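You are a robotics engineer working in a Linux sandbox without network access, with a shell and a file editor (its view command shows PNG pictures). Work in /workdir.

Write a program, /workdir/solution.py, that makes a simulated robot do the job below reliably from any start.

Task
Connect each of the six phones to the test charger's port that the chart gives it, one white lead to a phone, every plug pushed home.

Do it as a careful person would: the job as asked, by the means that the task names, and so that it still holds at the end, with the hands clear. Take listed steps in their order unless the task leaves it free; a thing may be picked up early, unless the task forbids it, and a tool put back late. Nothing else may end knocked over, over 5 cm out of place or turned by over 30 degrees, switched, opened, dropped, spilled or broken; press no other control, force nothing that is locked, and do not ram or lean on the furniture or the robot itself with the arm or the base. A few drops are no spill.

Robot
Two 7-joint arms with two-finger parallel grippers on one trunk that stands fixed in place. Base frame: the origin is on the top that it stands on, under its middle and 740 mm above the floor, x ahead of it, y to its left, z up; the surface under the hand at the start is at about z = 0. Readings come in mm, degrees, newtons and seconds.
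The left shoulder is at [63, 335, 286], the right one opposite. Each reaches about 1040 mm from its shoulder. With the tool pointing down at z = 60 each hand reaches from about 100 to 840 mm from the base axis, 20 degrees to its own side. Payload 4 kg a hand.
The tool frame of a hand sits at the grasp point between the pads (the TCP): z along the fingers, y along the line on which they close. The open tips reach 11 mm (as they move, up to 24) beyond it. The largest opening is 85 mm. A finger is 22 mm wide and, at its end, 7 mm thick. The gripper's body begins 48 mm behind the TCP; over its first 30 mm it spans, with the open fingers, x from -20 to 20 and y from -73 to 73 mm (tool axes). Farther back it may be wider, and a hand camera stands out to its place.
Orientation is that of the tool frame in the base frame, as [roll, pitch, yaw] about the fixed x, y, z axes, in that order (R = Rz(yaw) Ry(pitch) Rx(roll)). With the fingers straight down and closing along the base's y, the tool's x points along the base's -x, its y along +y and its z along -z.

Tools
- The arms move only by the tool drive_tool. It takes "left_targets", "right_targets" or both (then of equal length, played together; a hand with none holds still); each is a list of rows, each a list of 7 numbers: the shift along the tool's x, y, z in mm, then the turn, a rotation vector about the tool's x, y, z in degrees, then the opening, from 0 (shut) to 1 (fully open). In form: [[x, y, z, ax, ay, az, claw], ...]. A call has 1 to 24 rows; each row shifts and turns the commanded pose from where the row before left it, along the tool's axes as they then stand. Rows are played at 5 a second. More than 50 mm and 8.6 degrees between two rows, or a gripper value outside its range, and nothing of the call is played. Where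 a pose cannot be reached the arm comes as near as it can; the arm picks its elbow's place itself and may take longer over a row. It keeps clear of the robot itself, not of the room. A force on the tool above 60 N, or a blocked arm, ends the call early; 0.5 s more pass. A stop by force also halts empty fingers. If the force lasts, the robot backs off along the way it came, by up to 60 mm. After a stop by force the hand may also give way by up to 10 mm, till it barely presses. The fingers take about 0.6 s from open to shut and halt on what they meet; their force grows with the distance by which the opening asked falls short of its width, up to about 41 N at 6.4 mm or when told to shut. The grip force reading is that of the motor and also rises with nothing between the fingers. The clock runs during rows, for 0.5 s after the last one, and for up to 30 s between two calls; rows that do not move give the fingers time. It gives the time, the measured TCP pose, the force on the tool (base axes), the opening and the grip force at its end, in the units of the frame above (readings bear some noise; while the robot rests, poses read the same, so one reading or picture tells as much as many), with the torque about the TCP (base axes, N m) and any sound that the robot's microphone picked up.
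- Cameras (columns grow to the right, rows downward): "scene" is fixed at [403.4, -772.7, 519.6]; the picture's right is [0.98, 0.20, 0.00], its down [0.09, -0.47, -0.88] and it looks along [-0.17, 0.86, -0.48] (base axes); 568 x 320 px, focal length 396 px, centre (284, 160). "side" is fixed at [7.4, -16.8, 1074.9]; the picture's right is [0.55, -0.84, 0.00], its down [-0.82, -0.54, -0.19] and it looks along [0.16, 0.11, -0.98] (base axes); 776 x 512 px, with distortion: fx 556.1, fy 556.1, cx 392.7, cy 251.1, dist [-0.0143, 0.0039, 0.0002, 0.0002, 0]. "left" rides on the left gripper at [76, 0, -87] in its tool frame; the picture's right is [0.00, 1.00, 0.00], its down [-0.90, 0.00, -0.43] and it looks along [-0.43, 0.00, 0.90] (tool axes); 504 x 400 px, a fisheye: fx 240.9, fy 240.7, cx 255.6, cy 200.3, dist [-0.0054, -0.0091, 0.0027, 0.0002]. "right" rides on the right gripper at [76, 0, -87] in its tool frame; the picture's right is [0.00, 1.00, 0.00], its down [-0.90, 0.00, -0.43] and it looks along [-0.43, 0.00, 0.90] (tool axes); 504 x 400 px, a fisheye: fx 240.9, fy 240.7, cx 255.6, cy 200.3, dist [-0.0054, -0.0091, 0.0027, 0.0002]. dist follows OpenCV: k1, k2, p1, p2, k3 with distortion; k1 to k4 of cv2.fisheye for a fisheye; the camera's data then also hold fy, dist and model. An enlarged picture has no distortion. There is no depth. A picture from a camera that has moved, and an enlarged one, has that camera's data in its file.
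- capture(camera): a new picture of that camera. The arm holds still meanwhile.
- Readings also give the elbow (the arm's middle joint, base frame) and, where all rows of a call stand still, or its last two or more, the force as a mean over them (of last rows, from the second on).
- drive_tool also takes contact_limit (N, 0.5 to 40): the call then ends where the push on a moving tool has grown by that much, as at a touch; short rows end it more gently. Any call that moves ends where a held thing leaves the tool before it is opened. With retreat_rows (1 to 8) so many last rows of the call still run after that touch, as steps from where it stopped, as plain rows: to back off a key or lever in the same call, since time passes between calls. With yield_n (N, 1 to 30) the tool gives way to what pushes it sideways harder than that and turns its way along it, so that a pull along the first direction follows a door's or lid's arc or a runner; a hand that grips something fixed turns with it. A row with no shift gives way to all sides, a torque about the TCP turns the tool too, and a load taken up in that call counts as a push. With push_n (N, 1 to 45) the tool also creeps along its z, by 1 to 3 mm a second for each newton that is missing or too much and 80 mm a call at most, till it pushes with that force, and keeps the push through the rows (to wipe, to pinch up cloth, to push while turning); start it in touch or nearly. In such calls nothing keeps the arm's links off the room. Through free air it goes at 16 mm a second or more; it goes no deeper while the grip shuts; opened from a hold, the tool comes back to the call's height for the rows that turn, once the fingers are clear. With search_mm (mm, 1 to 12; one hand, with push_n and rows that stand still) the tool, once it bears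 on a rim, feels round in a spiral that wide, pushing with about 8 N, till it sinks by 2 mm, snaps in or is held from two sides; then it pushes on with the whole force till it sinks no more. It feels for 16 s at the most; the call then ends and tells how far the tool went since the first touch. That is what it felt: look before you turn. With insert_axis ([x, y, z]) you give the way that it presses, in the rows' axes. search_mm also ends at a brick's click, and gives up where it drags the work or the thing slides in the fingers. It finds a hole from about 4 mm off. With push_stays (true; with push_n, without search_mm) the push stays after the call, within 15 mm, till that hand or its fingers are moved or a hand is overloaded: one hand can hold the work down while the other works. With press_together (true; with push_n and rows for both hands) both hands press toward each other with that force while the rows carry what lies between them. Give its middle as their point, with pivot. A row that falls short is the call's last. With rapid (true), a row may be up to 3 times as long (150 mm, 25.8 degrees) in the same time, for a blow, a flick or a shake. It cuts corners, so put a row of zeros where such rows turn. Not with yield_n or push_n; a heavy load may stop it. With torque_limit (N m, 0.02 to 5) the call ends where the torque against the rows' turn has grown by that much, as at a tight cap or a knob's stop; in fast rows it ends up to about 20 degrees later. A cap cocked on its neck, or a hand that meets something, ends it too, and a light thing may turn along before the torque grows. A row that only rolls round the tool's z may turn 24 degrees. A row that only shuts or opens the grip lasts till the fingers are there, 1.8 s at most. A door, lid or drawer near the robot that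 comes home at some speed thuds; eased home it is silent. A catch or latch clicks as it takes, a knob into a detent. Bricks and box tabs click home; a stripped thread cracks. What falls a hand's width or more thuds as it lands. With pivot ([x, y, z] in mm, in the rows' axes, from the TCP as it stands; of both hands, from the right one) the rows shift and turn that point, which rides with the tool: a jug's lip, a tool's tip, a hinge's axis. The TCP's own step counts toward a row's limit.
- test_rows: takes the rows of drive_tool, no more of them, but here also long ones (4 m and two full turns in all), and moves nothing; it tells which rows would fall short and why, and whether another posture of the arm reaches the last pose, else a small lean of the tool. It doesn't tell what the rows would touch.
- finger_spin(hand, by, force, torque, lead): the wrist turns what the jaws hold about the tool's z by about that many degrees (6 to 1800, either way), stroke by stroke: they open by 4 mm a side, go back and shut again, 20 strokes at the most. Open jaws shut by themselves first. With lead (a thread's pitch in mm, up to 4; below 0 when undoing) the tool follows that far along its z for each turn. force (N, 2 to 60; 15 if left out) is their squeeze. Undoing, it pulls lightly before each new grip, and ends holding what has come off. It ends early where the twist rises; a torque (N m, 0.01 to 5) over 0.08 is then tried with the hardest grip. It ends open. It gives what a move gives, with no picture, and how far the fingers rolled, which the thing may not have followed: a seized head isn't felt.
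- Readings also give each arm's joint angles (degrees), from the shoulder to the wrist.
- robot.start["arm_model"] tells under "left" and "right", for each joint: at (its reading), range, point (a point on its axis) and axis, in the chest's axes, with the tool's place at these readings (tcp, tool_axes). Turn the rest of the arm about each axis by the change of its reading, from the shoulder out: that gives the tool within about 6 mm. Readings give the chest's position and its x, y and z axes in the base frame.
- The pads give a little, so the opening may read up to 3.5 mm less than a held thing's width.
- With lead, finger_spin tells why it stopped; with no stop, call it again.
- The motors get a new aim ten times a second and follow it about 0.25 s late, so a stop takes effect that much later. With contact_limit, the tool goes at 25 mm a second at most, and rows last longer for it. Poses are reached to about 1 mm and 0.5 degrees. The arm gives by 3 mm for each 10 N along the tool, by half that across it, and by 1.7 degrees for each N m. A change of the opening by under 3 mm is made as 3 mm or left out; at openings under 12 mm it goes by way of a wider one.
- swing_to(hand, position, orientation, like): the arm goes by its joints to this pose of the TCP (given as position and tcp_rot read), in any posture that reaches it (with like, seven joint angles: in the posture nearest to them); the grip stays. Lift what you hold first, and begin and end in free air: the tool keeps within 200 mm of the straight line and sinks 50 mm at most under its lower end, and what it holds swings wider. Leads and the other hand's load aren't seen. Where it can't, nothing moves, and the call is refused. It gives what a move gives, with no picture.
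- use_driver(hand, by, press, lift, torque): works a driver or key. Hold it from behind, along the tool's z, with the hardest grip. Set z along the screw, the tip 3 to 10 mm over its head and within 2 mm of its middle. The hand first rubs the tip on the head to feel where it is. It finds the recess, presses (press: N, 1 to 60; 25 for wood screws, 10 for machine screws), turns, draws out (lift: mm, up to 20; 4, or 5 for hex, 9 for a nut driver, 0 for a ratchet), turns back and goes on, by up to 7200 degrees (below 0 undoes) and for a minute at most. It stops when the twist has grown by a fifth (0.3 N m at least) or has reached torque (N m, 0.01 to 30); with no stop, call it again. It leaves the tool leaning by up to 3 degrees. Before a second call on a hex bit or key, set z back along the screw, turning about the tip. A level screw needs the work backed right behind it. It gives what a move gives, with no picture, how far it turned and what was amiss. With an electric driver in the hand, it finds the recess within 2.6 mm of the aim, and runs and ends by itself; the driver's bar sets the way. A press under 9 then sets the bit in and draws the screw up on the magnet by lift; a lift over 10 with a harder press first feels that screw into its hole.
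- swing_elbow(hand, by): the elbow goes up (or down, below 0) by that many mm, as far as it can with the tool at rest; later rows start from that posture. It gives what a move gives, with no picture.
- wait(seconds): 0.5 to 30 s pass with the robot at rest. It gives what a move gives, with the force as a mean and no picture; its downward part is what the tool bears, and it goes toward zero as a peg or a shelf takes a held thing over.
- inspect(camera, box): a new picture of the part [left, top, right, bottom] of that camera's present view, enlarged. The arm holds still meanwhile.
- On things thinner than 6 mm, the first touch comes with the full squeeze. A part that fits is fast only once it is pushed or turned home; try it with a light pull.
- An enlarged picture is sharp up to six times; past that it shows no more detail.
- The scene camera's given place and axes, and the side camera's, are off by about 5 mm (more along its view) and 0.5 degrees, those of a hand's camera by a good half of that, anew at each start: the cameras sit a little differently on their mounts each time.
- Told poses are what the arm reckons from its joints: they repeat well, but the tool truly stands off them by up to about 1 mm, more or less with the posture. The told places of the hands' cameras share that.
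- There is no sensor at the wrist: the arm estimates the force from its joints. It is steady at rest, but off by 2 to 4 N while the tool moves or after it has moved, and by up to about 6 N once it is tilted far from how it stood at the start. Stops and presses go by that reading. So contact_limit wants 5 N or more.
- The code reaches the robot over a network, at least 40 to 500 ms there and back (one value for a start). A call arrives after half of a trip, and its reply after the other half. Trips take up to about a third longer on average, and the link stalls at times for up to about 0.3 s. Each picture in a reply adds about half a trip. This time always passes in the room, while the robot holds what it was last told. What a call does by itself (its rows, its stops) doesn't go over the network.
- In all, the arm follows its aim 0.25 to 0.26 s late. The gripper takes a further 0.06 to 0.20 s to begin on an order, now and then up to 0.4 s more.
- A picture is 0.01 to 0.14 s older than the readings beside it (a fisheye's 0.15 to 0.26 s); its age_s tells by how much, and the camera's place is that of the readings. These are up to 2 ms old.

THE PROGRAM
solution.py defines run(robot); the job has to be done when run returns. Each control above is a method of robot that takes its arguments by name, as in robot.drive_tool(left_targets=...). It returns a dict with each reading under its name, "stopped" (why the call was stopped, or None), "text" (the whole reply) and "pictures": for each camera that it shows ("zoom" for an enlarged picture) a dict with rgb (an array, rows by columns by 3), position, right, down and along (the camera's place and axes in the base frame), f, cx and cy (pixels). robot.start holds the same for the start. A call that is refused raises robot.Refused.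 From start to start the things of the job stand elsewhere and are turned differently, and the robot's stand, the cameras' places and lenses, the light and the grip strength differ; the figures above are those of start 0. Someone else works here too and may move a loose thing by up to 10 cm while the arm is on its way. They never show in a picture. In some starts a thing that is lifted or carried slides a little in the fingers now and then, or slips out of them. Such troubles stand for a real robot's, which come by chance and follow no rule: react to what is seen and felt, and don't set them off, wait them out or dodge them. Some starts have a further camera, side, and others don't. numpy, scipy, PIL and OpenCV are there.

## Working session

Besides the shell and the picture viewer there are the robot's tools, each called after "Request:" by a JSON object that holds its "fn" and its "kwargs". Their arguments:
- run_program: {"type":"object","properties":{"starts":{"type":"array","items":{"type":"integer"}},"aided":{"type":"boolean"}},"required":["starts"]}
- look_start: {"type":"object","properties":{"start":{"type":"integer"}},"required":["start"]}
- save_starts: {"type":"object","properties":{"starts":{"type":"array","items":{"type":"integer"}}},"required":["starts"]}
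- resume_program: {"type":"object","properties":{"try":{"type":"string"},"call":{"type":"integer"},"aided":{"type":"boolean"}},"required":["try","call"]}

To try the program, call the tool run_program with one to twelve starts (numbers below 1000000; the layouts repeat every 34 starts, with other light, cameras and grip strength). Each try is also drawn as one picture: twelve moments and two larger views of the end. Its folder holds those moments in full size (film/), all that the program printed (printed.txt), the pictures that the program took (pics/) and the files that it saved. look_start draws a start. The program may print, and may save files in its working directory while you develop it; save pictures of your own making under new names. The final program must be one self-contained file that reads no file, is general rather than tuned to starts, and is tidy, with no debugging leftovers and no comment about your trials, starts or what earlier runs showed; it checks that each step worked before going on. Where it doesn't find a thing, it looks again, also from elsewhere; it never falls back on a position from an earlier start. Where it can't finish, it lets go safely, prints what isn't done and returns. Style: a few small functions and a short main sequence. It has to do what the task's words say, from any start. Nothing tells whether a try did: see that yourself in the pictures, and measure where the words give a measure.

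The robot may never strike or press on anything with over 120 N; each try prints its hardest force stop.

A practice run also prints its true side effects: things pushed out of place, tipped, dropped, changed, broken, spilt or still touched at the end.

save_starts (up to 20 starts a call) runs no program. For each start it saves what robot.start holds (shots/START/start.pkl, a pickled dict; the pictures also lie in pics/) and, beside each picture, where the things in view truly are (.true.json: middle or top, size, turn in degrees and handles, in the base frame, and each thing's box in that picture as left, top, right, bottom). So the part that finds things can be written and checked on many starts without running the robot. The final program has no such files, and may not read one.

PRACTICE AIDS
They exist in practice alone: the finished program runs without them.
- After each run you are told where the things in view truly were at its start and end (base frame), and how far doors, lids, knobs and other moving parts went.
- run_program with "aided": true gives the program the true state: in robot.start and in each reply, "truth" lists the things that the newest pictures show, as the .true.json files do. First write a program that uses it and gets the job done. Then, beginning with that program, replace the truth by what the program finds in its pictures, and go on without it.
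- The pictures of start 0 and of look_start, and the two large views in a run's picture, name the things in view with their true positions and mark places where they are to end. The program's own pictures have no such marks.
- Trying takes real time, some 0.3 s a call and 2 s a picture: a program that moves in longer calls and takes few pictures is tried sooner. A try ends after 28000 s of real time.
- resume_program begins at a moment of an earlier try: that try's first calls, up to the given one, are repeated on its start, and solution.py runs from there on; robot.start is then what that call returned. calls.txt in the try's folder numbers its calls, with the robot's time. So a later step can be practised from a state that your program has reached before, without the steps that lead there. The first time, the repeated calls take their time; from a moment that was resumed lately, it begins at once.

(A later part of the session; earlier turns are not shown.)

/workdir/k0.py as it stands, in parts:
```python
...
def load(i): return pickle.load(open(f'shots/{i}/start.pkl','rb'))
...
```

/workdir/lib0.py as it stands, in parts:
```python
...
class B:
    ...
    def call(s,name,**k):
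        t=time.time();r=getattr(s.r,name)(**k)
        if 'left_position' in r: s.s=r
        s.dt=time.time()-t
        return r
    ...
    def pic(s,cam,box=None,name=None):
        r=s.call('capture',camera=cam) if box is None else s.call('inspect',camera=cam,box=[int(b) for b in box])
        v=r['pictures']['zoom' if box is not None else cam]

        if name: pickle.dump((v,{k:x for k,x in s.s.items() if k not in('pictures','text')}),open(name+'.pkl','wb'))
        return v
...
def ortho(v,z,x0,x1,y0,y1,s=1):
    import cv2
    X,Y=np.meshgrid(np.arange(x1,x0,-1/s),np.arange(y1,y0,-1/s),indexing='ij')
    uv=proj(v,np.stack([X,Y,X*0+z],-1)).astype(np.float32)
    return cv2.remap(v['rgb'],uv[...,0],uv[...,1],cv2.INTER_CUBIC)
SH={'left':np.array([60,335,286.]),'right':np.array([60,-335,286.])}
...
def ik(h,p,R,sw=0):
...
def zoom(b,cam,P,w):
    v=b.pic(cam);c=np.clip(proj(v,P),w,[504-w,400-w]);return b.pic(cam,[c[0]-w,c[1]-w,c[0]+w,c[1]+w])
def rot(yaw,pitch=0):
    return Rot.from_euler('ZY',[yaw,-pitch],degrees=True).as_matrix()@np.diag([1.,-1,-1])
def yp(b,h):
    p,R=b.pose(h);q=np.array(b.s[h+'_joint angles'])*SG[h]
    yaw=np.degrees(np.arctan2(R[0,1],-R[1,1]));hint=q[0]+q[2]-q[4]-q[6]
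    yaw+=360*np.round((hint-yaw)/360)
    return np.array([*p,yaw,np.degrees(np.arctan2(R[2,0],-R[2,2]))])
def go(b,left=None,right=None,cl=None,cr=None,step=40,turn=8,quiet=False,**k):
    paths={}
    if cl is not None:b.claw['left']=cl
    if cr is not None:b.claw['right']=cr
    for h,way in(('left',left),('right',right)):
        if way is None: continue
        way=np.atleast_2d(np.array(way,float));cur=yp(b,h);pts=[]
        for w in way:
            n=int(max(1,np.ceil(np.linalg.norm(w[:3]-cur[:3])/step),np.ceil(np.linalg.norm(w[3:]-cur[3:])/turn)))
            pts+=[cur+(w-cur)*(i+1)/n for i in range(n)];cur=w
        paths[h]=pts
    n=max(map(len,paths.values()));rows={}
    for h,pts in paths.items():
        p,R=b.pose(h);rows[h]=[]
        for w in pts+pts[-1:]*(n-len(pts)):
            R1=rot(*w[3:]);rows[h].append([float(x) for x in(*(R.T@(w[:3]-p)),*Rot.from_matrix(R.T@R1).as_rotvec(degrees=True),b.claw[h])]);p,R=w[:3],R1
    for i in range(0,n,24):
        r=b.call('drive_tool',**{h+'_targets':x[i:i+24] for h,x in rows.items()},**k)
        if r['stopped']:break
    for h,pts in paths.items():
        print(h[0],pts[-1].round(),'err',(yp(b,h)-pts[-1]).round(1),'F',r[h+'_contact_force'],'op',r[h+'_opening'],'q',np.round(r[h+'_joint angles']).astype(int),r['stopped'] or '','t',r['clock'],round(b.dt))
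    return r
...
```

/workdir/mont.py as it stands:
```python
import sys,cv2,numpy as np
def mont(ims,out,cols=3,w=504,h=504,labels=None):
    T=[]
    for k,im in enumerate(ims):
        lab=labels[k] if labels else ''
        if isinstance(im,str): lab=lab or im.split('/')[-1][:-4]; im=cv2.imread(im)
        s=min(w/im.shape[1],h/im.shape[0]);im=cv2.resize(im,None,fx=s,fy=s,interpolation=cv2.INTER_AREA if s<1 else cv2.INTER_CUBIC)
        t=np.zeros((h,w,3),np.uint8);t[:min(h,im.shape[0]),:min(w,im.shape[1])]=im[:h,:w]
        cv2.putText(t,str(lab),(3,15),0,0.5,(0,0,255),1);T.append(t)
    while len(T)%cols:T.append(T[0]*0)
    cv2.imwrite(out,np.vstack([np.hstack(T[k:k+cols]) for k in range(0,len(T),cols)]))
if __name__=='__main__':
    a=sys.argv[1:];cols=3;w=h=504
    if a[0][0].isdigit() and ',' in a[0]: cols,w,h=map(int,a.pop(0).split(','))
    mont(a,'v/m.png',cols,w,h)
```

View /workdir/v/lay.png

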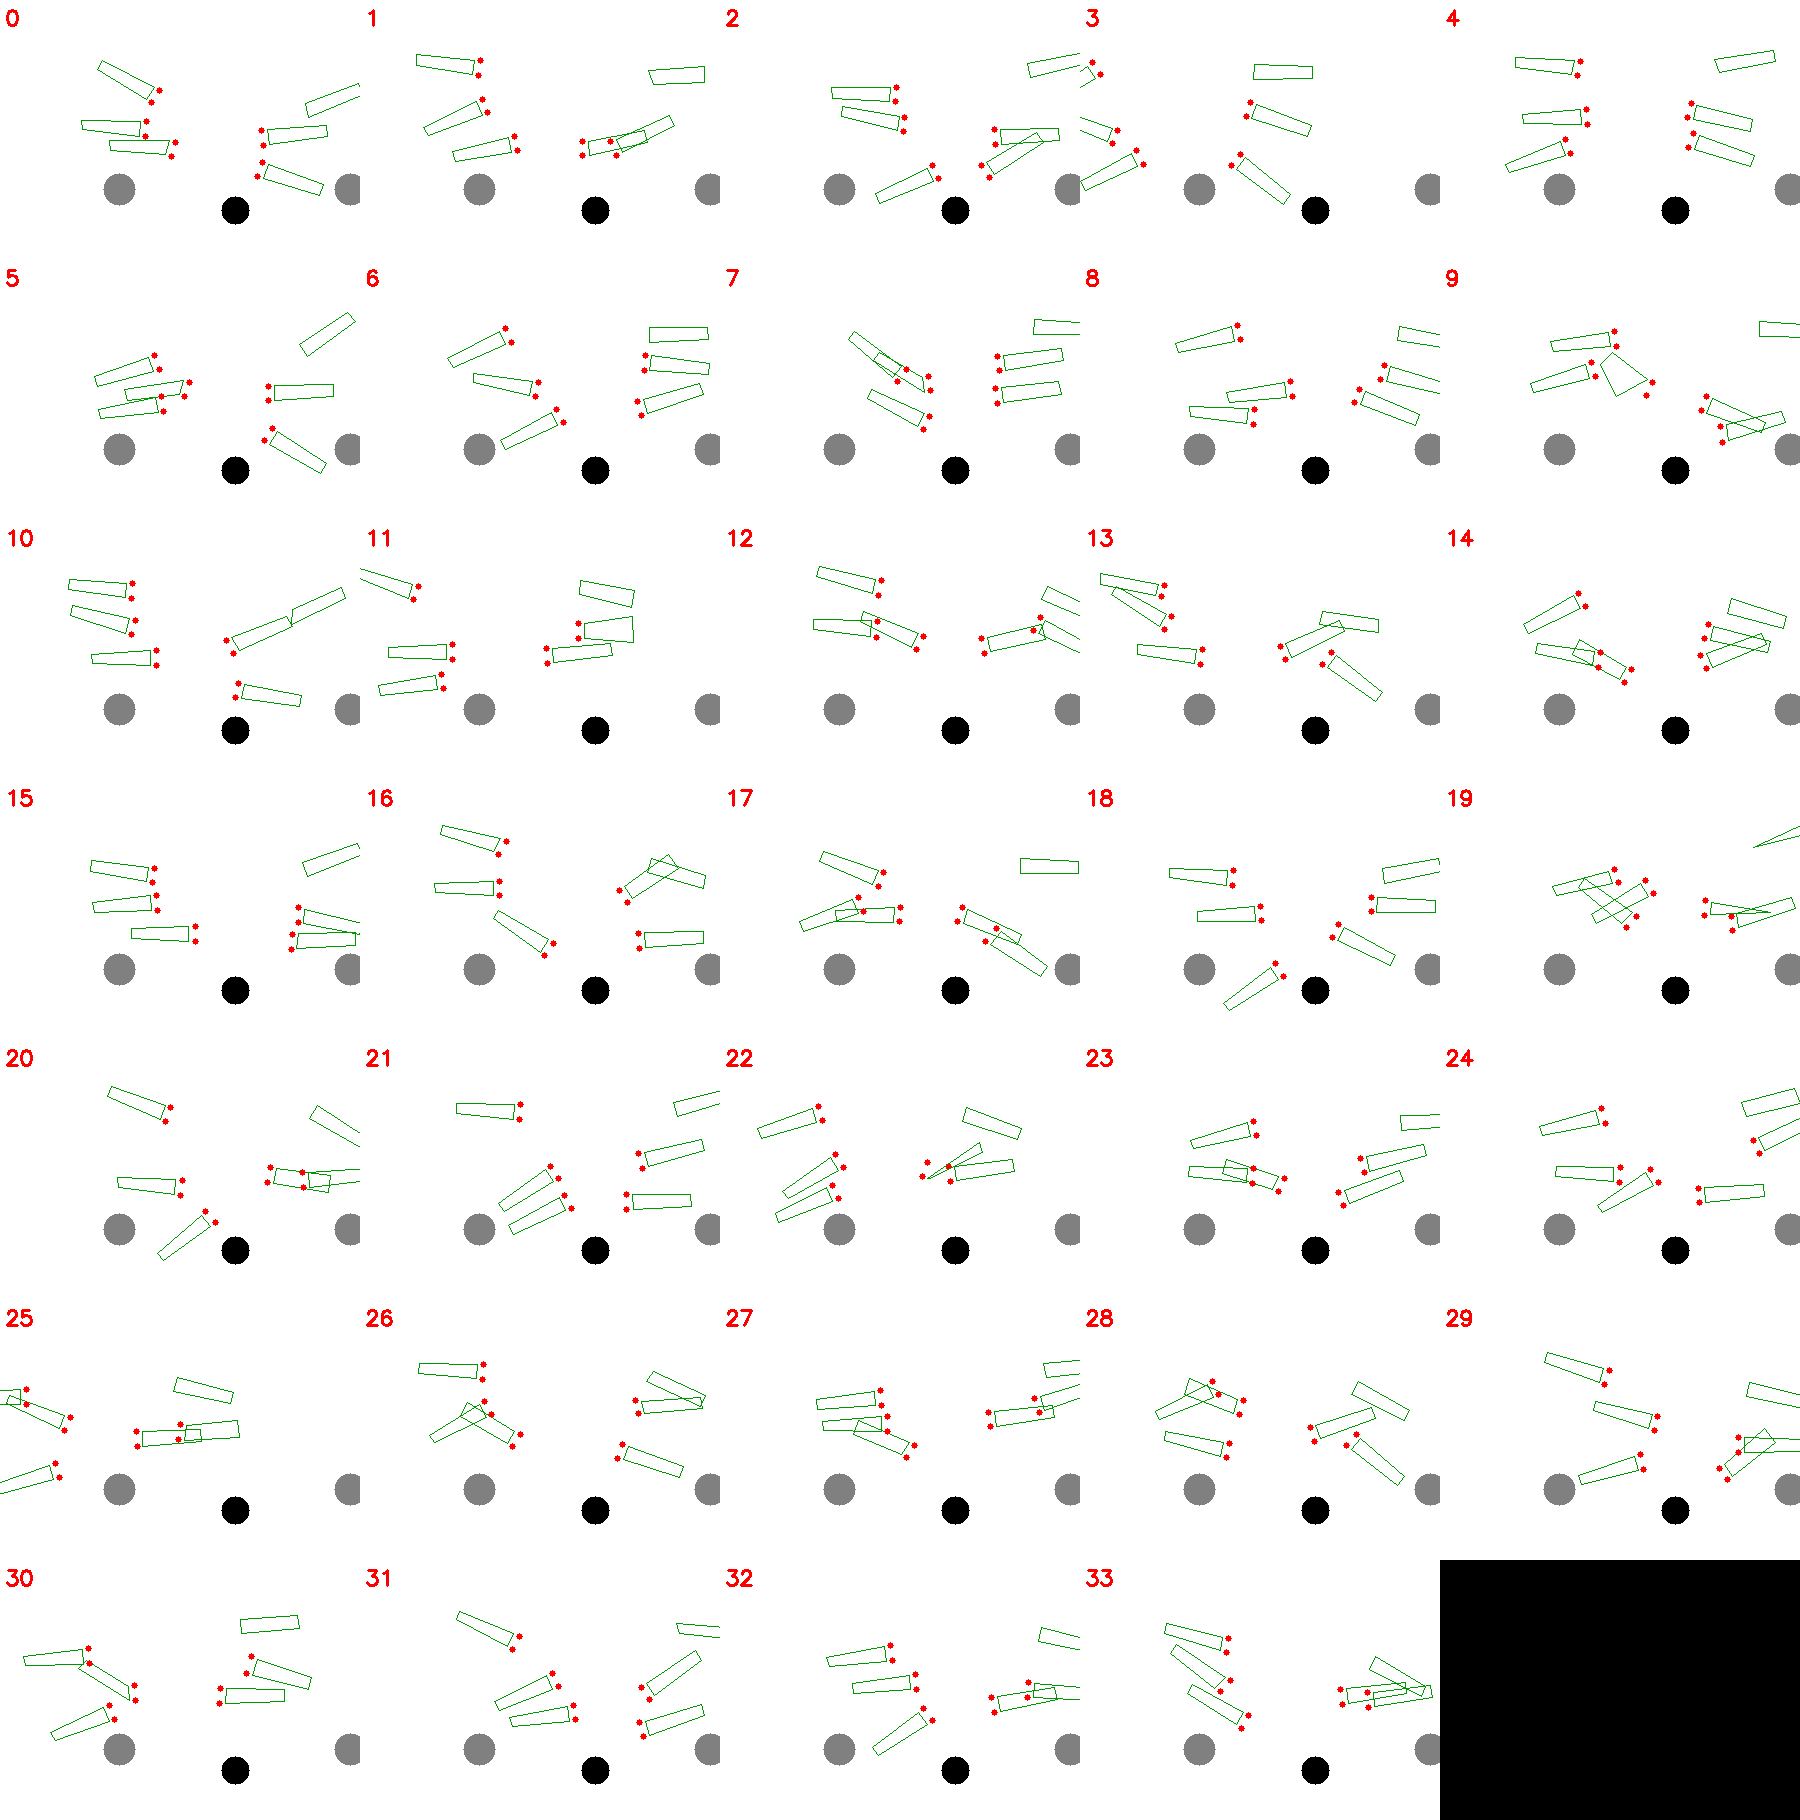

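```bash
cd /workdir && cat > solution.py <<'E'
import sys,os
sys.path.insert(0,'/workdir')
from lib0 import *
def plugs(r):
    return [(t['centre'],t.get('turn',t.get('yaw'))) for t in r.get('truth',[]) if 'plug' in t['name']]
def lay(b,S,Fp,yaw,tag):
    S=np.array([*S,0.]);Fp=np.array(Fp,float);d=Fp-S;h=np.hypot(*d[:2]);u=np.array([d[0]/h,d[1]/h,0]);e1=np.arctan2(d[2],h);r1=np.linalg.norm(d)
    c=yp(b,'left')
    way=[[*c[:2],430,*c[3:]],[*S[:2],430,yaw,0]]
    go(b,left=way)
    way=[]
    for k in np.linspace(0,1,7):
        e=np.pi/2+(e1-np.pi/2)*k;r=370+(r1-370)*k
        way.append([*(S+u*r*np.cos(e)+[0,0,r*np.sin(e)]),yaw,0])
    go(b,left=way,step=30)
    r=b.call('capture',camera='side');print(tag,r1,plugs(r))
    b.pic('scene',[140,80,440,300])
def run(robot):
    b=B(robot);b.claw['left']=0
    go(b,left=[250,100,440,-90,0],right=[350,-400,400,90,0])
    lay(b,[130,70],[417,85,205],0,'PF blue')
    lay(b,[190,30],[417,245,205],0,'PF red')
    lay(b,[140,60],[417,-155,205],0,'PF black')
    lay(b,[150,50],[332,46,95],-180,'CF slack')
    lay(b,[170,-200],[334,130,95],-180,'CF taut')
    def show(r): print('   ',r['left_position'],r['left_contact_force'],r['left_opening'],r['stopped'],r['clock'],[l for l in r['text'].split('\n') if not l.startswith(('left_','right','chest','clock','stopped'))])
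    S=np.array([334.2,129.8,35])
    go(b,left=[*S[:2],35+42+8,-180,0])
    zoom(b,'left',S,30)
E
cat runs/009_start0/calls.txt | sed -n 14,22p | cut -c1-150
```

```text
14 23.3 s inspect
15 24.5 s drive_tool
16 25.8 s drive_tool
17 27.0 s drive_tool
18 29.1 s drive_tool
19 29.1 s capture
20 29.2 s capture
21 34.4 s drive_tool
22 34.5 s capture
```

Request:
{"fn": "resume_program", "kwargs": {"try": "009_start0", "call": 18, "aided": true}}

```text
start 0: the program ran to its end; ended at 76 s after 26 calls; force stops 0; side effects: cr lead4 b is still touched; picture: runs/011_start0/film.png
truly, at the start (base frame, mm): white charging lead middle [184.0, 283.0, 2.0]; charging lead plug middle [154.0, 182.0, 4.0], turned -16.0 degrees; charging lead plug middle [194.0, 170.0, 4.0], turned -16.0 degrees; white charging lead middle [239.0, 362.0, 2.0]; charging lead plug middle [210.0, 256.0, 4.0], turned -4.0 degrees; charging lead plug middle [252.0, 252.0, 4.0], turned -4.0 degrees; white charging lead middle [379.0, 320.0, 2.0]; charging lead plug middle [306.0, 240.0, 4.0], turned -34.0 degrees; charging lead plug middle [341.0, 216.0, 4.0], turned -34.0 degrees; white charging lead middle [82.0, -174.0, 2.0]; charging lead plug middle [97.0, -65.0, 4.0], turned -19.0 degrees; charging lead plug middle [136.0, -79.0, 4.0], turned -19.0 degrees; white charging lead middle [217.0, -187.0, 2.0]; charging lead plug middle [185.0, -81.0, 4.0], turned 6.0 degrees; charging lead plug middle [227.0, -77.0, 4.0], turned 6.0 degrees; white charging lead middle [315.0, -290.0, 2.0]
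truly, at the end (base frame, mm): white charging lead middle [183.0, 283.0, 2.0]; charging lead plug middle [151.0, 183.0, 4.0], turned -15.0 degrees; charging lead plug middle [194.0, 170.0, 4.0], turned -16.0 degrees; white charging lead middle [239.0, 362.0, 2.0]; charging lead plug middle [210.0, 256.0, 4.0], turned -4.0 degrees; charging lead plug middle [252.0, 252.0, 4.0], turned -4.0 degrees; white charging lead middle [379.0, 320.0, 2.0]; charging lead plug middle [306.0, 240.0, 4.0], turned -34.0 degrees; charging lead plug middle [341.0, 216.0, 4.0], turned -35.0 degrees; white charging lead middle [82.0, -174.0, 2.0]; charging lead plug middle [97.0, -65.0, 4.0], turned -19.0 degrees; charging lead plug middle [137.0, -79.0, 4.0], turned -19.0 degrees; white charging lead middle [308.0, 33.0, 45.0]; charging lead plug middle [154.0, -37.0, 6.0], turned 111.0 degrees; charging lead plug middle [335.0, 130.0, 62.0], turned 90.0 degrees; white charging lead middle [315.0, -290.0, 2.0]
0. 430.   0.   0.] err [ 0.5  0.7  0.9  0.  -0.1] F [0.0, 0.7, 0.2] op 13.3 q [ 62   2  -4  82   0  96 -66]  t 41.2 10
l [417. 245. 205.   0.   0.] err [-0.4  1.1 -0.2  0.1 -0.2] F [-0.9, -1.3, 1.1] op 13.3 q [ 31  15  22 110  -7  56  -6]  t 46.0 14
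PF red 373.87029836562306 [([151.0, 183.0, 4.0], -15.0), ([194.0, 170.0, 4.0], -16.0), ([210.0, 256.0, 4.0], -4.0), ([252.0, 252.0, 4.0], -4.0), ([306.0, 240.0, 4.0], -34.0), ([341.0, 216.0, 4.0], -35.0), ([97.0, -65.0, 4.0], -19.0), ([136.0, -79.0, 4.0], -19.0), ([205.0, 79.0, 6.0], 134.0), ([415.0, 246.0, 181.0], -91.0)]
l [140.  60. 430.   0.   0.] err [-1.4 -0.8 -0.6  0.1 -0.1] F [-0.6, -0.1, 0.4] op 13.3 q [ 57  -4 -15  88  -1  96 -72]  t 49.9 14
l [ 417. -155.  205.    0.    0.] err [2.2 0.3 1.3 0.1 0.3] F [-0.2, 0.2, 0.4] op 13.3 q [ 52  45  -3  58   2  77 -55]  t 54.5 14
PF black 406.176070196165 [([151.0, 183.0, 4.0], -15.0), ([194.0, 170.0, 4.0], -16.0), ([210.0, 256.0, 4.0], -4.0), ([252.0, 252.0, 4.0], -4.0), ([306.0, 240.0, 4.0], -34.0), ([341.0, 216.0, 4.0], -35.0), ([97.0, -65.0, 4.0], -19.0), ([136.0, -79.0, 4.0], -19.0), ([193.0, -33.0, 9.0], 62.0), ([418.0, -155.0, 183.0], -91.0)]
l [ 150.   50.  430. -180.    0.] err [ 268.7 -207.7  -38.2  178.     0.4] F [-1.0, -0.5, -0.2] op 13.3 q [ 53  50  -2  12   2 117 -52]  t 57.3 2
l [ 332.   46.   95. -180.    0.] err [-0.3  1.4 -0.1  0.1 -0.1] F [-1.0, -0.8, 1.4] op 12.9 q [ 33  30 -18 113  15  39 119]  t 66.0 13
CF slack 205.34117950377123 [([151.0, 183.0, 4.0], -15.0), ([194.0, 170.0, 4.0], -16.0), ([210.0, 256.0, 4.0], -4.0), ([252.0, 252.0, 4.0], -4.0), ([306.0, 240.0, 4.0], -34.0), ([341.0, 216.0, 4.0], -35.0), ([97.0, -65.0, 4.0], -19.0), ([136.0, -79.0, 4.0], -19.0), ([226.0, 12.0, 9.0], 106.0), ([332.0, 48.0, 72.0], 90.0)]
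l [ 170. -200.  430. -180.    0.] err [-0.2  0.5 -0.4  0.2 -0.2] F [0.6, -1.8, 1.4] op 12.9 q [ 70  38 -28  32  18 112  94]  t 70.2 13
l [ 334.  130.   95. -180.    0.] err [ 1.1 -0.2 -0.1 -0.4  0.1] F [-0.6, -1.2, -0.1] op 12.9 q [ 22  26 -18 123  14  34 130]  t 74.8 16
CF taut 380.5535441958201 [([151.0, 183.0, 4.0], -15.0), ([194.0, 170.0, 4.0], -16.0), ([210.0, 256.0, 4.0], -4.0), ([252.0, 252.0, 4.0], -4.0), ([306.0, 240.0, 4.0], -34.0), ([97.0, -65.0, 4.0], -19.0), ([137.0, -79.0, 4.0], -19.0), ([154.0, -44.0, 10.0], -145.0), ([336.0, 130.0, 72.0], 90.0), ([259.0, -194.0, 4.0], 15.0)]
l [ 334.  130.   85. -180.    0.] err [ 0.  -0.2 -0.3  0.2  0.1] F [0.3, -0.7, 0.9] op 12.9 q [ 23  27 -17 124  15  32 129]  t 75.7 3
```

```bash
cd /workdir && ls runs/011_start0/pics/*.png | xargs -n1 basename | tr '\n' ' '; head -5 runs/011_start0/printed.txt | cut -c1-600 | tail -2; python3 - <<'E'
import glob,cv2
from mont import mont
fs=sorted(glob.glob('runs/011_start0/pics/*_side.png'))[-5:];zs=sorted(glob.glob('runs/011_start0/pics/*_zoom.png'))[-6:]
ims=[cv2.imread(f)[120:400,280:600] for f in fs]
mont(ims+[zs[-1]]+zs[:5],'v/m.png',3,560,400)
E
```

```text
029_side.png 030_zoom.png 034_side.png 035_zoom.png 039_side.png 040_zoom.png 047_side.png 048_zoom.png 052_side.png 053_zoom.png 056_left.png 057_zoom.png l [417.  85. 205.   0.   0.] err [ 0.5  1.  -0.3 -0.1  0.1] F [-0.8, -0.7, 0.7] op 13.3 q [ 42  23  11  98  -4  60 -30]  t 37.9 14
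PF blue 353.0141640217854 [([151.0, 183.0, 4.0], -15.0), ([194.0, 170.0, 4.0], -16.0), ([210.0, 256.0, 4.0], -4.0), ([252.0, 252.0, 4.0], -4.0), ([306.0, 240.0, 4.0], -34.0), ([341.0, 215.0, 4.0], -36.0), ([97.0, -65.0, 4.0], -19.0), ([136.0, -79.0, 4.0], -19.0), ([335.0, 237.0, 11.0], 52.0), ([416.0, 86.0, 181.0], -91.0)]
```

View /workdir/v/m.png

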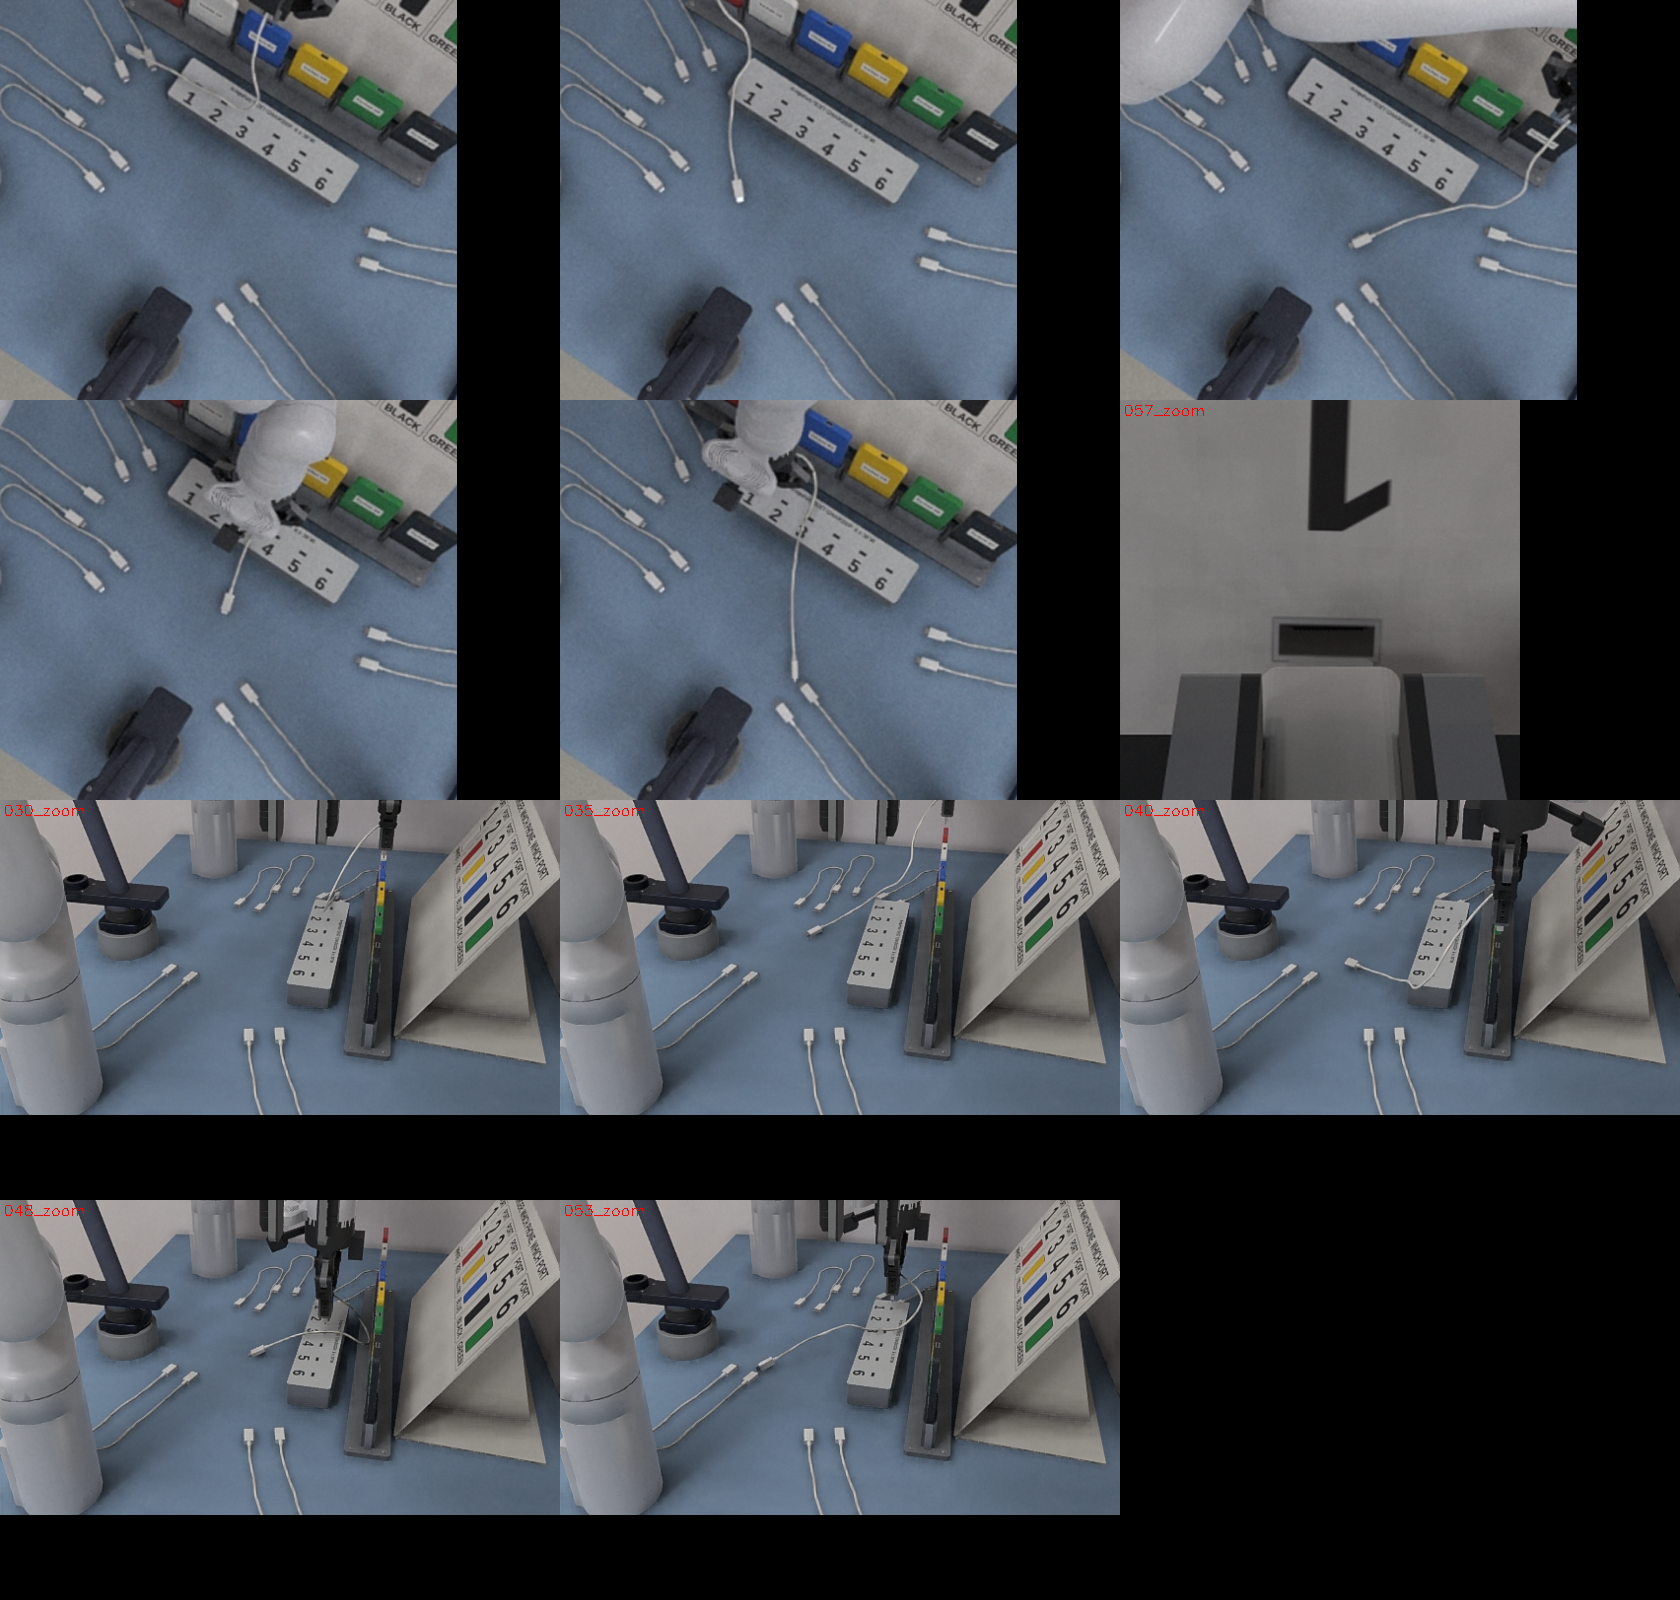

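```bash
cd /workdir
cat > t1.py <<'E'
from lib0 import *
def chk(h,w,sw=0):
    r=ik(h,w[:3],rot(*w[3:]),sw)
    if r is None: return 'none'
    d=np.linalg.norm(np.array(w[:3])-W*rot(*w[3:])[:,2]-SH[h])
    return f"{np.round(r[0]).astype(int)} d={d:.0f} el={r[1].round()}"
for y in (100,200,300,400):
  for z,p in ((520,30),(520,45),(520,60),(580,45),(580,60)):
    print('L',y,z,p,chk('left',[260,y,z,-90,p]))
for y in (100,150,200,300,400):
  for z in (130,200):
    print('R',y,z,chk('right',[260,y-14,z,90,90]))
E
python3 t1.py
```

```text
L 100 520 30 [-158   12  180   85  -28   94   63] d=546 el=[-20. 367. 698.]
L 100 520 45 [-175   15 -180   97  -45   93   81] d=495 el=[-50. 344. 692.]
L 100 520 60 [ 171   15 -180  108  -59   97   97] d=438 el=[-50. 317. 692.]
L 100 580 45 [-175   13 -180   84  -46  100   73] d=551 el=[-36. 343. 696.]
L 100 580 60 [171  15 180  97 -61 102  88] d=492 el=[-48. 317. 693.]
L 200 520 30 [ 174   14 -180   86  -31  108   86] d=541 el=[-39. 325. 695.]
L 200 520 45 [157  13 180  95 -45 112 101] d=502 el=[-27. 298. 696.]
L 200 520 60 [ 146   10 -180  105  -53  116  113] d=457 el=[ -1. 294. 701.]
L 200 580 45 [157  11 180  83 -48 119  92] d=557 el=[-15. 304. 699.]
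L 200 580 60 [ 146   10 -180   94  -58  122  102] d=509 el=[ -0. 295. 701.]
L 300 520 30 [149   9 180  83 -29 119 109] d=554 el=[  1. 299. 701.]
L 300 520 45 [137   6 180  89 -39 123 119] d=528 el=[ 30. 307. 705.]
L 300 520 60 [ 131    1 -180   97  -45  127  126] d=495 el=[ 56. 331. 707.]
L 300 580 45 [ 137    4 -180   77  -44  132  109] d=580 el=[ 39. 315. 706.]
L 300 580 60 [131   1 180  86 -52 134 115] d=544 el=[ 56. 330. 707.]
L 400 520 30 [ 132    1 -180   76  -24  125  127] d=583 el=[ 55. 330. 707.]
L 400 520 45 [-55   5   0  79 -32 131 131] d=571 el=[ 80. 363. 706.]
L 400 520 60 [-59  10   0  84 -39 134 134] d=550 el=[ 99. 399. 700.]
L 400 580 45 [-55   6   0  66 -39 140 122] d=619 el=[ 87. 374. 704.]
L 400 580 60 [-59  10   0  73 -47 142 123] d=594 el=[ 99. 400. 700.]
R 100 130 [  29   76    0  139 -115  106 -149] d=277 el=[ 417. -136.  388.]
R 100 200 [  29   63    0  145 -116  103 -156] d=245 el=[ 387. -153.  479.]
R 150 130 [  39   73    0  135 -126  107 -158] d=301 el=[373. -82. 409.]
R 150 200 [  39   60    0  140 -127  102 -164] d=271 el=[ 344. -106.  495.]
R 200 130 [  47   71    0  129 -135  104 -166] d=330 el=[333. -47. 426.]
R 200 200 [  47   58    0  134 -136   99 -171] d=304 el=[306. -75. 507.]
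R 300 130 [  57   68    0  116 -147   93 -178] d=402 el=[271.  -7. 444.]
R 300 200 [  57   57    0  120 -147   87  178] d=380 el=[251. -37. 514.]
R 400 130 [  64   69    0   99 -154   79  175] d=483 el=[232.  18. 438.]
R 400 200 [  64   59    0  103 -153   74  172] d=466 el=[219.  -9. 500.]
```

```bash
cd /workdir && python3 - <<'E'
import re
s=open('lib0.py').read()
s=s.replace("""def rot(yaw,pitch=0):
    return Rot.from_euler('ZY',[yaw,-pitch],degrees=True)""","""def rot(yaw,pitch=0,roll=0):
    return Rot.from_euler('ZYX',[yaw,-pitch,roll],degrees=True)""")
s=s.replace("""    yaw=np.degrees(np.arctan2(R[0,1],-R[1,1]));hint=q[0]+q[2]-q[4]-q[6]
    yaw+=360*np.round((hint-yaw)/360)
    return np.array([*p,yaw,np.degrees(np.arctan2(R[2,0],-R[2,2]))])""","""    yaw=np.degrees(np.arctan2(R[0,1],-R[1,1]));hint=b.hint.get(h,q[0]+q[2]-q[4]-q[6])
    yaw+=360*np.round((hint-yaw)/360)
    return np.array([*p,yaw,np.degrees(np.arctan2(R[2,0],-R[2,2])),np.degrees(np.arcsin(-R[2,1]))])""")
s=s.replace("def rot(yaw,pitch=0,roll=0):\n    return Rot.from_euler('ZYX',[yaw,-pitch,roll],degrees=True)","def rot(yaw,pitch=0,roll=0):\n    return Rot.from_euler('ZXY',[yaw,roll,-pitch],degrees=True)")
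s=s.replace("s.n=0","s.n=0;s.hint={}")
s=s.replace("way=np.atleast_2d(np.array(way,float));cur","way=np.array([[*w,0][:6] for w in (way if np.ndim(way[0]) else [way])],float);cur")
s=s.replace("    for h,pts in paths.items():\n        print(","    for h,pts in paths.items():\n        b.hint[h]=pts[-1][3]\n        if not quiet: print(")
open('lib0.py','w').write(s)
E
cat > t1.py <<'E'
from lib0 import *
def chk(h,w,sw=0):
    r=ik(h,w[:3],rot(*w[3:]),sw)
    if r is None: return 'none'
    d=np.linalg.norm(np.array(w[:3])-W*rot(*w[3:])[:,2]-SH[h])
    return f"{np.round(r[0]).astype(int)} d={d:.0f} el={r[1].round()}"
R=rot(-90,30,20);print(R,np.degrees(np.arctan2(R[0,1],-R[1,1])),np.degrees(np.arctan2(R[2,0],-R[2,2])),np.degrees(np.arcsin(-R[2,1])))
for y in (150,230,300):
  for z,yaw,p,r in ((500,-90,30,0),(500,-90,45,0),(500,-90,30,15),(500,-90,30,25),(500,-90,60,20),(500,-90,90,0),(500,-70,45,0)):
    print('L',y,z,yaw,p,r,chk('left',[260,y,z,yaw,p,r]))
for y in (150,230,300):
  for z in (110,150):
    print('R',y,z,chk('right',[260,y-14,z,90,90]),chk('right',[260,y-14,z,75,90]))
E
python3 t1.py
```

```text
[[-0.17 -0.94  0.3 ]
 [-0.87 -0.   -0.5 ]
 [ 0.47 -0.34 -0.81]] -90.0 29.999999999999993 19.999999999999996
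L 150 500 -90 30 0 [-171   14  180   91  -30   98   76] d=523 el=[-42. 350. 694.]
L 150 500 -90 45 0 [ 170   15 -180  100  -45  100   93] d=478 el=[-49. 317. 692.]
L 150 500 -90 30 15 [-167   24  180   97  -26   85   78] d=492 el=[-104.  373.  672.]
L 150 500 -90 30 25 [-161   30  180  103  -21   75   77] d=466 el=[-137.  404.  651.]
L 150 500 -90 60 20 [151  20 180 117 -59 103 128] d=397 el=[-65. 264. 682.]
L 150 500 -90 90 0 [ 148    0 -180  131  -68  113  136] d=318 el=[ 59. 334. 707.]
L 150 500 -70 45 0 [171  26 180 106 -44  90  76] d=451 el=[-121.  305.  665.]
L 230 500 -90 30 0 [ 166   14 -180   90  -31  109   95] d=524 el=[-37. 311. 695.]
L 230 500 -90 45 0 [150  11 180  98 -42 113 109] d=490 el=[-13. 294. 699.]
L 230 500 -90 30 15 [ 159   23 -180   97  -34  101  107] d=493 el=[-92. 277. 674.]
L 230 500 -90 30 25 [ 150   29 -180  103  -39   99  118] d=468 el=[-115.  234.  655.]
L 230 500 -90 60 20 [132  12 180 112 -52 116 141] d=421 el=[ -1. 268. 697.]
L 230 500 -90 90 0 [-46   6   0 124 -56 123 141] d=357 el=[ 93. 369. 704.]
L 230 500 -70 45 0 [141  21 180 104 -45 108  98] d=462 el=[-58. 240. 679.]
L 300 500 -90 30 0 [149  10 180  88 -28 116 111] d=535 el=[ -4. 297. 700.]
L 300 500 -90 45 0 [ 137    6 -180   93  -37  121  121] d=511 el=[ 29. 306. 705.]
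L 300 500 -90 30 15 [137  18 180  95 -34 111 126] d=505 el=[-35. 248. 687.]
L 300 500 -90 30 25 [126  22 180 100 -39 111 139] d=480 el=[-33. 206. 676.]
L 300 500 -90 60 20 [122   5 180 106 -46 123 150] d=453 el=[ 42. 307. 706.]
L 300 500 -90 90 0 [-54  13   0 116 -49 129 144] d=401 el=[115. 411. 696.]
L 300 500 -70 45 0 [ 126   14 -180  100  -41  117  112] d=482 el=[ -0. 253. 694.]
R 150 110 [  39   76    0  133 -125  108 -157] d=312 el=[378. -78. 385.] [  55   82    0  139 -154  128 -163] d=274 el=[298.   7. 347.]
R 150 150 [  39   70    0  136 -126  106 -159] d=291 el=[367. -87. 433.] [  55   75    0  144 -155  126 -165] d=250 el=[292.  -1. 395.]
R 230 110 [  50   73    0  124 -139  102 -169] d=360 el=[316. -26. 412.] [  65   75    0  129 -169  113 -175] d=330 el=[234.  32. 398.]
R 230 150 [  50   66    0  127 -140  100 -172] d=342 el=[306. -38. 456.] [  65   68    0  133 -169  110 -176] d=310 el=[228.  17. 444.]
R 300 110 [  57   71    0  114 -147   94 -177] d=410 el=[275.  -0. 423.] [  70   72    0  119 -174  100 -179] d=386 el=[199.  39. 420.]
R 300 150 [  57   65    0  117 -147   92 -179] d=394 el=[266. -14. 464.] [  70   65    0  122 -175   97 -179] d=370 el=[193.  23. 462.]
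```

```bash
cd /workdir && cat > solution.py <<'E'
import sys,os
sys.path.insert(0,'/workdir')
from lib0 import *
def hang(b):
    r=b.call('capture',camera='scene')
    t=[t for t in r.get('truth',[]) if 'plug' in t['name'] and 20<t['centre'][2]<300]
    print('  t',r['clock'],[{k:v for k,v in x.items() if k not in('name','box')} for x in t])
    return t
def run(robot):
    b=B(robot);b.claw['left']=0
    go(b,left=[260,170,500,-90,30],right=[280,50,200,65,10])
    for k in range(6): hang(b)
    go(b,right=[[290,100,130,65,60],[260,100,130,90,90]],cr=.6)
    for k in range(4): hang(b)
    b.pic('right');b.pic('left');b.pic('scene',[170,0,370,200])
    for w in ([260,170,500,-90,45],[260,170,500,-90,30,15],[260,170,500,-60,30]):
        go(b,left=w);b.call('wait',seconds=2);hang(b);hang(b);b.pic('right')
E
```

```text
(no output)
```

Request:
{"fn": "resume_program", "kwargs": {"try": "009_start0", "call": 18, "aided": true}}

```text
start 0: the program crashed; ended at 31 s after 2 calls; force stops 0; side effects: cr lead4 b is still touched; picture: runs/012_start0/film.png
truly, at the start (base frame, mm): white charging lead middle [184.0, 283.0, 2.0]; charging lead plug middle [154.0, 182.0, 4.0], turned -16.0 degrees; charging lead plug middle [194.0, 170.0, 4.0], turned -16.0 degrees; white charging lead middle [239.0, 362.0, 2.0]; charging lead plug middle [210.0, 256.0, 4.0], turned -4.0 degrees; charging lead plug middle [252.0, 252.0, 4.0], turned -4.0 degrees; white charging lead middle [379.0, 320.0, 2.0]; charging lead plug middle [306.0, 240.0, 4.0], turned -34.0 degrees; charging lead plug middle [341.0, 216.0, 4.0], turned -34.0 degrees; white charging lead middle [82.0, -174.0, 2.0]; charging lead plug middle [97.0, -65.0, 4.0], turned -19.0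 degrees; charging lead plug middle [136.0, -79.0, 4.0], turned -19.0 degrees; white charging lead middle [217.0, -187.0, 2.0]; charging lead plug middle [185.0, -81.0, 4.0], turned 6.0 degrees; charging lead plug middle [227.0, -77.0, 4.0], turned 6.0 degrees; white charging lead middle [315.0, -290.0, 2.0]
truly, at the end (base frame, mm): white charging lead middle [184.0, 283.0, 2.0]; charging lead plug middle [154.0, 182.0, 4.0], turned -16.0 degrees; charging lead plug middle [194.0, 170.0, 4.0], turned -16.0 degrees; white charging lead middle [239.0, 362.0, 2.0]; charging lead plug middle [210.0, 256.0, 4.0], turned -4.0 degrees; charging lead plug middle [252.0, 252.0, 4.0], turned -4.0 degrees; white charging lead middle [379.0, 320.0, 2.0]; charging lead plug middle [306.0, 240.0, 4.0], turned -34.0 degrees; charging lead plug middle [341.0, 216.0, 4.0], turned -34.0 degrees; white charging lead middle [82.0, -174.0, 2.0]; charging lead plug middle [97.0, -65.0, 4.0], turned -19.0 degrees; charging lead plug middle [136.0, -79.0, 4.0], turned -19.0 degrees; white charging lead middle [257.0, 215.0, 351.0]; charging lead plug middle [272.0, 231.0, 153.0], turned -12.0 degrees; charging lead plug middle [260.0, 159.0, 480.0], turned 179.0 degrees; white charging lead middle [315.0, -290.0, 2.0]
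l [260. 170. 500. -90.  30.   0.] err [-0.1  0.   0.8 -0.2 -0.1 -0.1] F [0.0, -1.7, 2.4] op 13.3 q [ 58 -21  32  91 -16  92  61]  t 31.2 6
r [280.  50. 200.  65.  10.   0.] err [-1.8  0.2 -1.8  0.5 -0.1 -0.1] F [-0.3, 1.0, 0.5] op 25.9 q [ 60  18   1 108  -2  45   8]  t 31.2 6
Traceback (most recent call last):
  File "solution.py", line 12, in run
    for k in range(6): hang(b)
                       ~~~~^^^
  File "solution.py", line 7, in hang
    print('  t',r['clock'],[{k:v for k,v in x.items() if k not in('name','box')} for x in t])
                ~^^^^^^^^^
KeyError: 'clock'
```

```bash
cd /workdir && sed -i "s/print('  t',r\['clock'\],/print('  t',/" solution.py
```

```text
(no output)
```

Request:
{"fn": "resume_program", "kwargs": {"try": "009_start0", "call": 18, "aided": true}}

```text
start 0: the program ran to its end; ended at 49 s after 30 calls; force stops 0; side effects: cr lead4 b is still touched; picture: runs/013_start0/film.png
truly, at the start (base frame, mm): white charging lead middle [184.0, 283.0, 2.0]; charging lead plug middle [154.0, 182.0, 4.0], turned -16.0 degrees; charging lead plug middle [194.0, 170.0, 4.0], turned -16.0 degrees; white charging lead middle [239.0, 362.0, 2.0]; charging lead plug middle [210.0, 256.0, 4.0], turned -4.0 degrees; charging lead plug middle [252.0, 252.0, 4.0], turned -4.0 degrees; white charging lead middle [379.0, 320.0, 2.0]; charging lead plug middle [306.0, 240.0, 4.0], turned -34.0 degrees; charging lead plug middle [341.0, 216.0, 4.0], turned -34.0 degrees; white charging lead middle [82.0, -174.0, 2.0]; charging lead plug middle [97.0, -65.0, 4.0], turned -19.0 degrees; charging lead plug middle [136.0, -79.0, 4.0], turned -19.0 degrees; white charging lead middle [217.0, -187.0, 2.0];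 charging lead plug middle [185.0, -81.0, 4.0], turned 6.0 degrees; charging lead plug middle [227.0, -77.0, 4.0], turned 6.0 degrees; white charging lead middle [315.0, -290.0, 2.0]
truly, at the end (base frame, mm): white charging lead middle [184.0, 283.0, 2.0]; charging lead plug middle [154.0, 182.0, 4.0], turned -16.0 degrees; charging lead plug middle [194.0, 170.0, 4.0], turned -16.0 degrees; white charging lead middle [239.0, 362.0, 2.0]; charging lead plug middle [210.0, 256.0, 4.0], turned -4.0 degrees; charging lead plug middle [252.0, 252.0, 4.0], turned -4.0 degrees; white charging lead middle [379.0, 320.0, 2.0]; charging lead plug middle [306.0, 240.0, 4.0], turned -34.0 degrees; charging lead plug middle [341.0, 216.0, 4.0], turned -34.0 degrees; white charging lead middle [82.0, -174.0, 2.0]; charging lead plug middle [97.0, -65.0, 4.0], turned -19.0 degrees; charging lead plug middle [136.0, -79.0, 4.0], turned -19.0 degrees; white charging lead middle [240.0, 200.0, 349.0]; charging lead plug middle [252.0, 209.0, 151.0], turned 16.0 degrees; charging lead plug middle [264.0, 162.0, 480.0], turned -151.0 degrees; white charging lead middle [315.0, -290.0, 2.0]
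0, 223.0, 152.0], 'size': [13.0, 8.0, 38.0], 'yaw': -13.0, 'tilt': 2, 'foot_top_z': [133.0, 172.0]}]
  t [{'centre': [270.0, 222.0, 152.0], 'size': [13.0, 8.0, 38.0], 'yaw': -13.0, 'tilt': 2, 'foot_top_z': [133.0, 171.0]}]
  t [{'centre': [270.0, 221.0, 152.0], 'size': [13.0, 8.0, 38.0], 'yaw': -13.0, 'tilt': 1, 'foot_top_z': [132.0, 171.0]}]
  t [{'centre': [270.0, 221.0, 152.0], 'size': [13.0, 8.0, 38.0], 'yaw': -13.0, 'tilt': 1, 'foot_top_z': [132.0, 171.0]}]
r [260. 100. 130.  90.  90.   0.] err [ 28.8  -6.4   8.1 -24.9 -36.8  -0.2] F [-2.3, 1.4, 1.1] op 50.8 q [ 22  46 -51 145 -22 -58  42]  t 36.0 7
  t [{'centre': [269.0, 214.0, 151.0], 'size': [13.0, 8.0, 38.0], 'yaw': -13.0, 'tilt': 1, 'foot_top_z': [132.0, 170.0]}]
  t [{'centre': [269.0, 214.0, 151.0], 'size': [13.0, 8.0, 38.0], 'yaw': -13.0, 'tilt': 1, 'foot_top_z': [132.0, 170.0]}]
  t [{'centre': [269.0, 214.0, 151.0], 'size': [13.0, 8.0, 38.0], 'yaw': -13.0, 'tilt': 1, 'foot_top_z': [132.0, 170.0]}]
  t [{'centre': [269.0, 214.0, 151.0], 'size': [13.0, 8.0, 38.0], 'yaw': -13.0, 'tilt': 1, 'foot_top_z': [132.0, 170.0]}]
l [260. 170. 500. -90.  45.   0.] err [ 1.1 -0.3 -0.6  0.2 -9.7 -0.3] F [-0.9, 0.3, 3.2] op 13.3 q [ 59 -23  35  95 -19  89  64] stopped in row 2 (left hand): the arm was blocked (upper arm on something outside); the commanded pose is now the measured one t 37.6 3
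  t [{'centre': [269.0, 214.0, 151.0], 'size': [13.0, 8.0, 38.0], 'yaw': -13.0, 'tilt': 1, 'foot_top_z': [132.0, 170.0]}]
  t [{'centre': [269.0, 214.0, 151.0], 'size': [13.0, 8.0, 38.0], 'yaw': -13.0, 'tilt': 1, 'foot_top_z': [132.0, 170.0]}]
l [260. 170. 500. -90.  30.  15.] err [ 3.8 -8.8 -8.1 -0.2  1.  -9.1] F [-1.0, 0.1, 2.9] op 13.3 q [ 56 -24  27  96 -14  85  61] stopped in row 3 (left hand): the arm was blocked (upper arm on something outside); the commanded pose is now the measured one t 41.6 3
  t [{'centre': [269.0, 214.0, 151.0], 'size': [13.0, 8.0, 38.0], 'yaw': -13.0, 'tilt': 1, 'foot_top_z': [132.0, 170.0]}]
  t [{'centre': [269.0, 214.0, 151.0], 'size': [13.0, 8.0, 38.0], 'yaw': -13.0, 'tilt': 1, 'foot_top_z': [132.0, 170.0]}]
l [260. 170. 500. -60.  30.   0.] err [-0.7  1.   0.7 -0.3 -0.1  0.3] F [-0.6, -1.8, 1.5] op 13.3 q [ 41 -26  11  96 -10  83  30]  t 45.8 5
  t [{'centre': [252.0, 209.0, 151.0], 'size': [13.0, 8.0, 38.0], 'yaw': 16.0, 'tilt': 2, 'foot_top_z': [131.0, 170.0]}]
  t [{'centre': [252.0, 209.0, 151.0], 'size': [13.0, 8.0, 38.0], 'yaw': 16.0, 'tilt': 2, 'foot_top_z': [131.0, 170.0]}]
```

```bash
cd /workdir
python3 - <<'E'
import pickle,cv2,numpy as np
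from lib0 import *
from mont import mont
ims=[]
for i in (0,2,7,8,12,24,32,3,13):
    s=pickle.load(open(f'shots/{i}/start.pkl','rb'));v=s['pictures']['side'];v={k:(np.array(x) if isinstance(x,list) else x) for k,x in v.items()}
    o=ortho(v,0,-300,800,-600,1000,.375)[...,::-1].copy()
    for y in range(-400,1000,100): cv2.line(o,(int((1000-y)*.375),0),(int((1000-y)*.375),8 if y%500 else 20),(0,0,255))
    for y in (335,-335,0): cv2.circle(o,(int((1000-y)*.375),int((800-60*(y!=0))*.375)),17,(0,0,255))
    ims.append(o)
mont(ims,'v/m.png',3,600,415,labels=[0,2,7,8,12,24,32,3,13][:])
E
```

```text
(no output)
```

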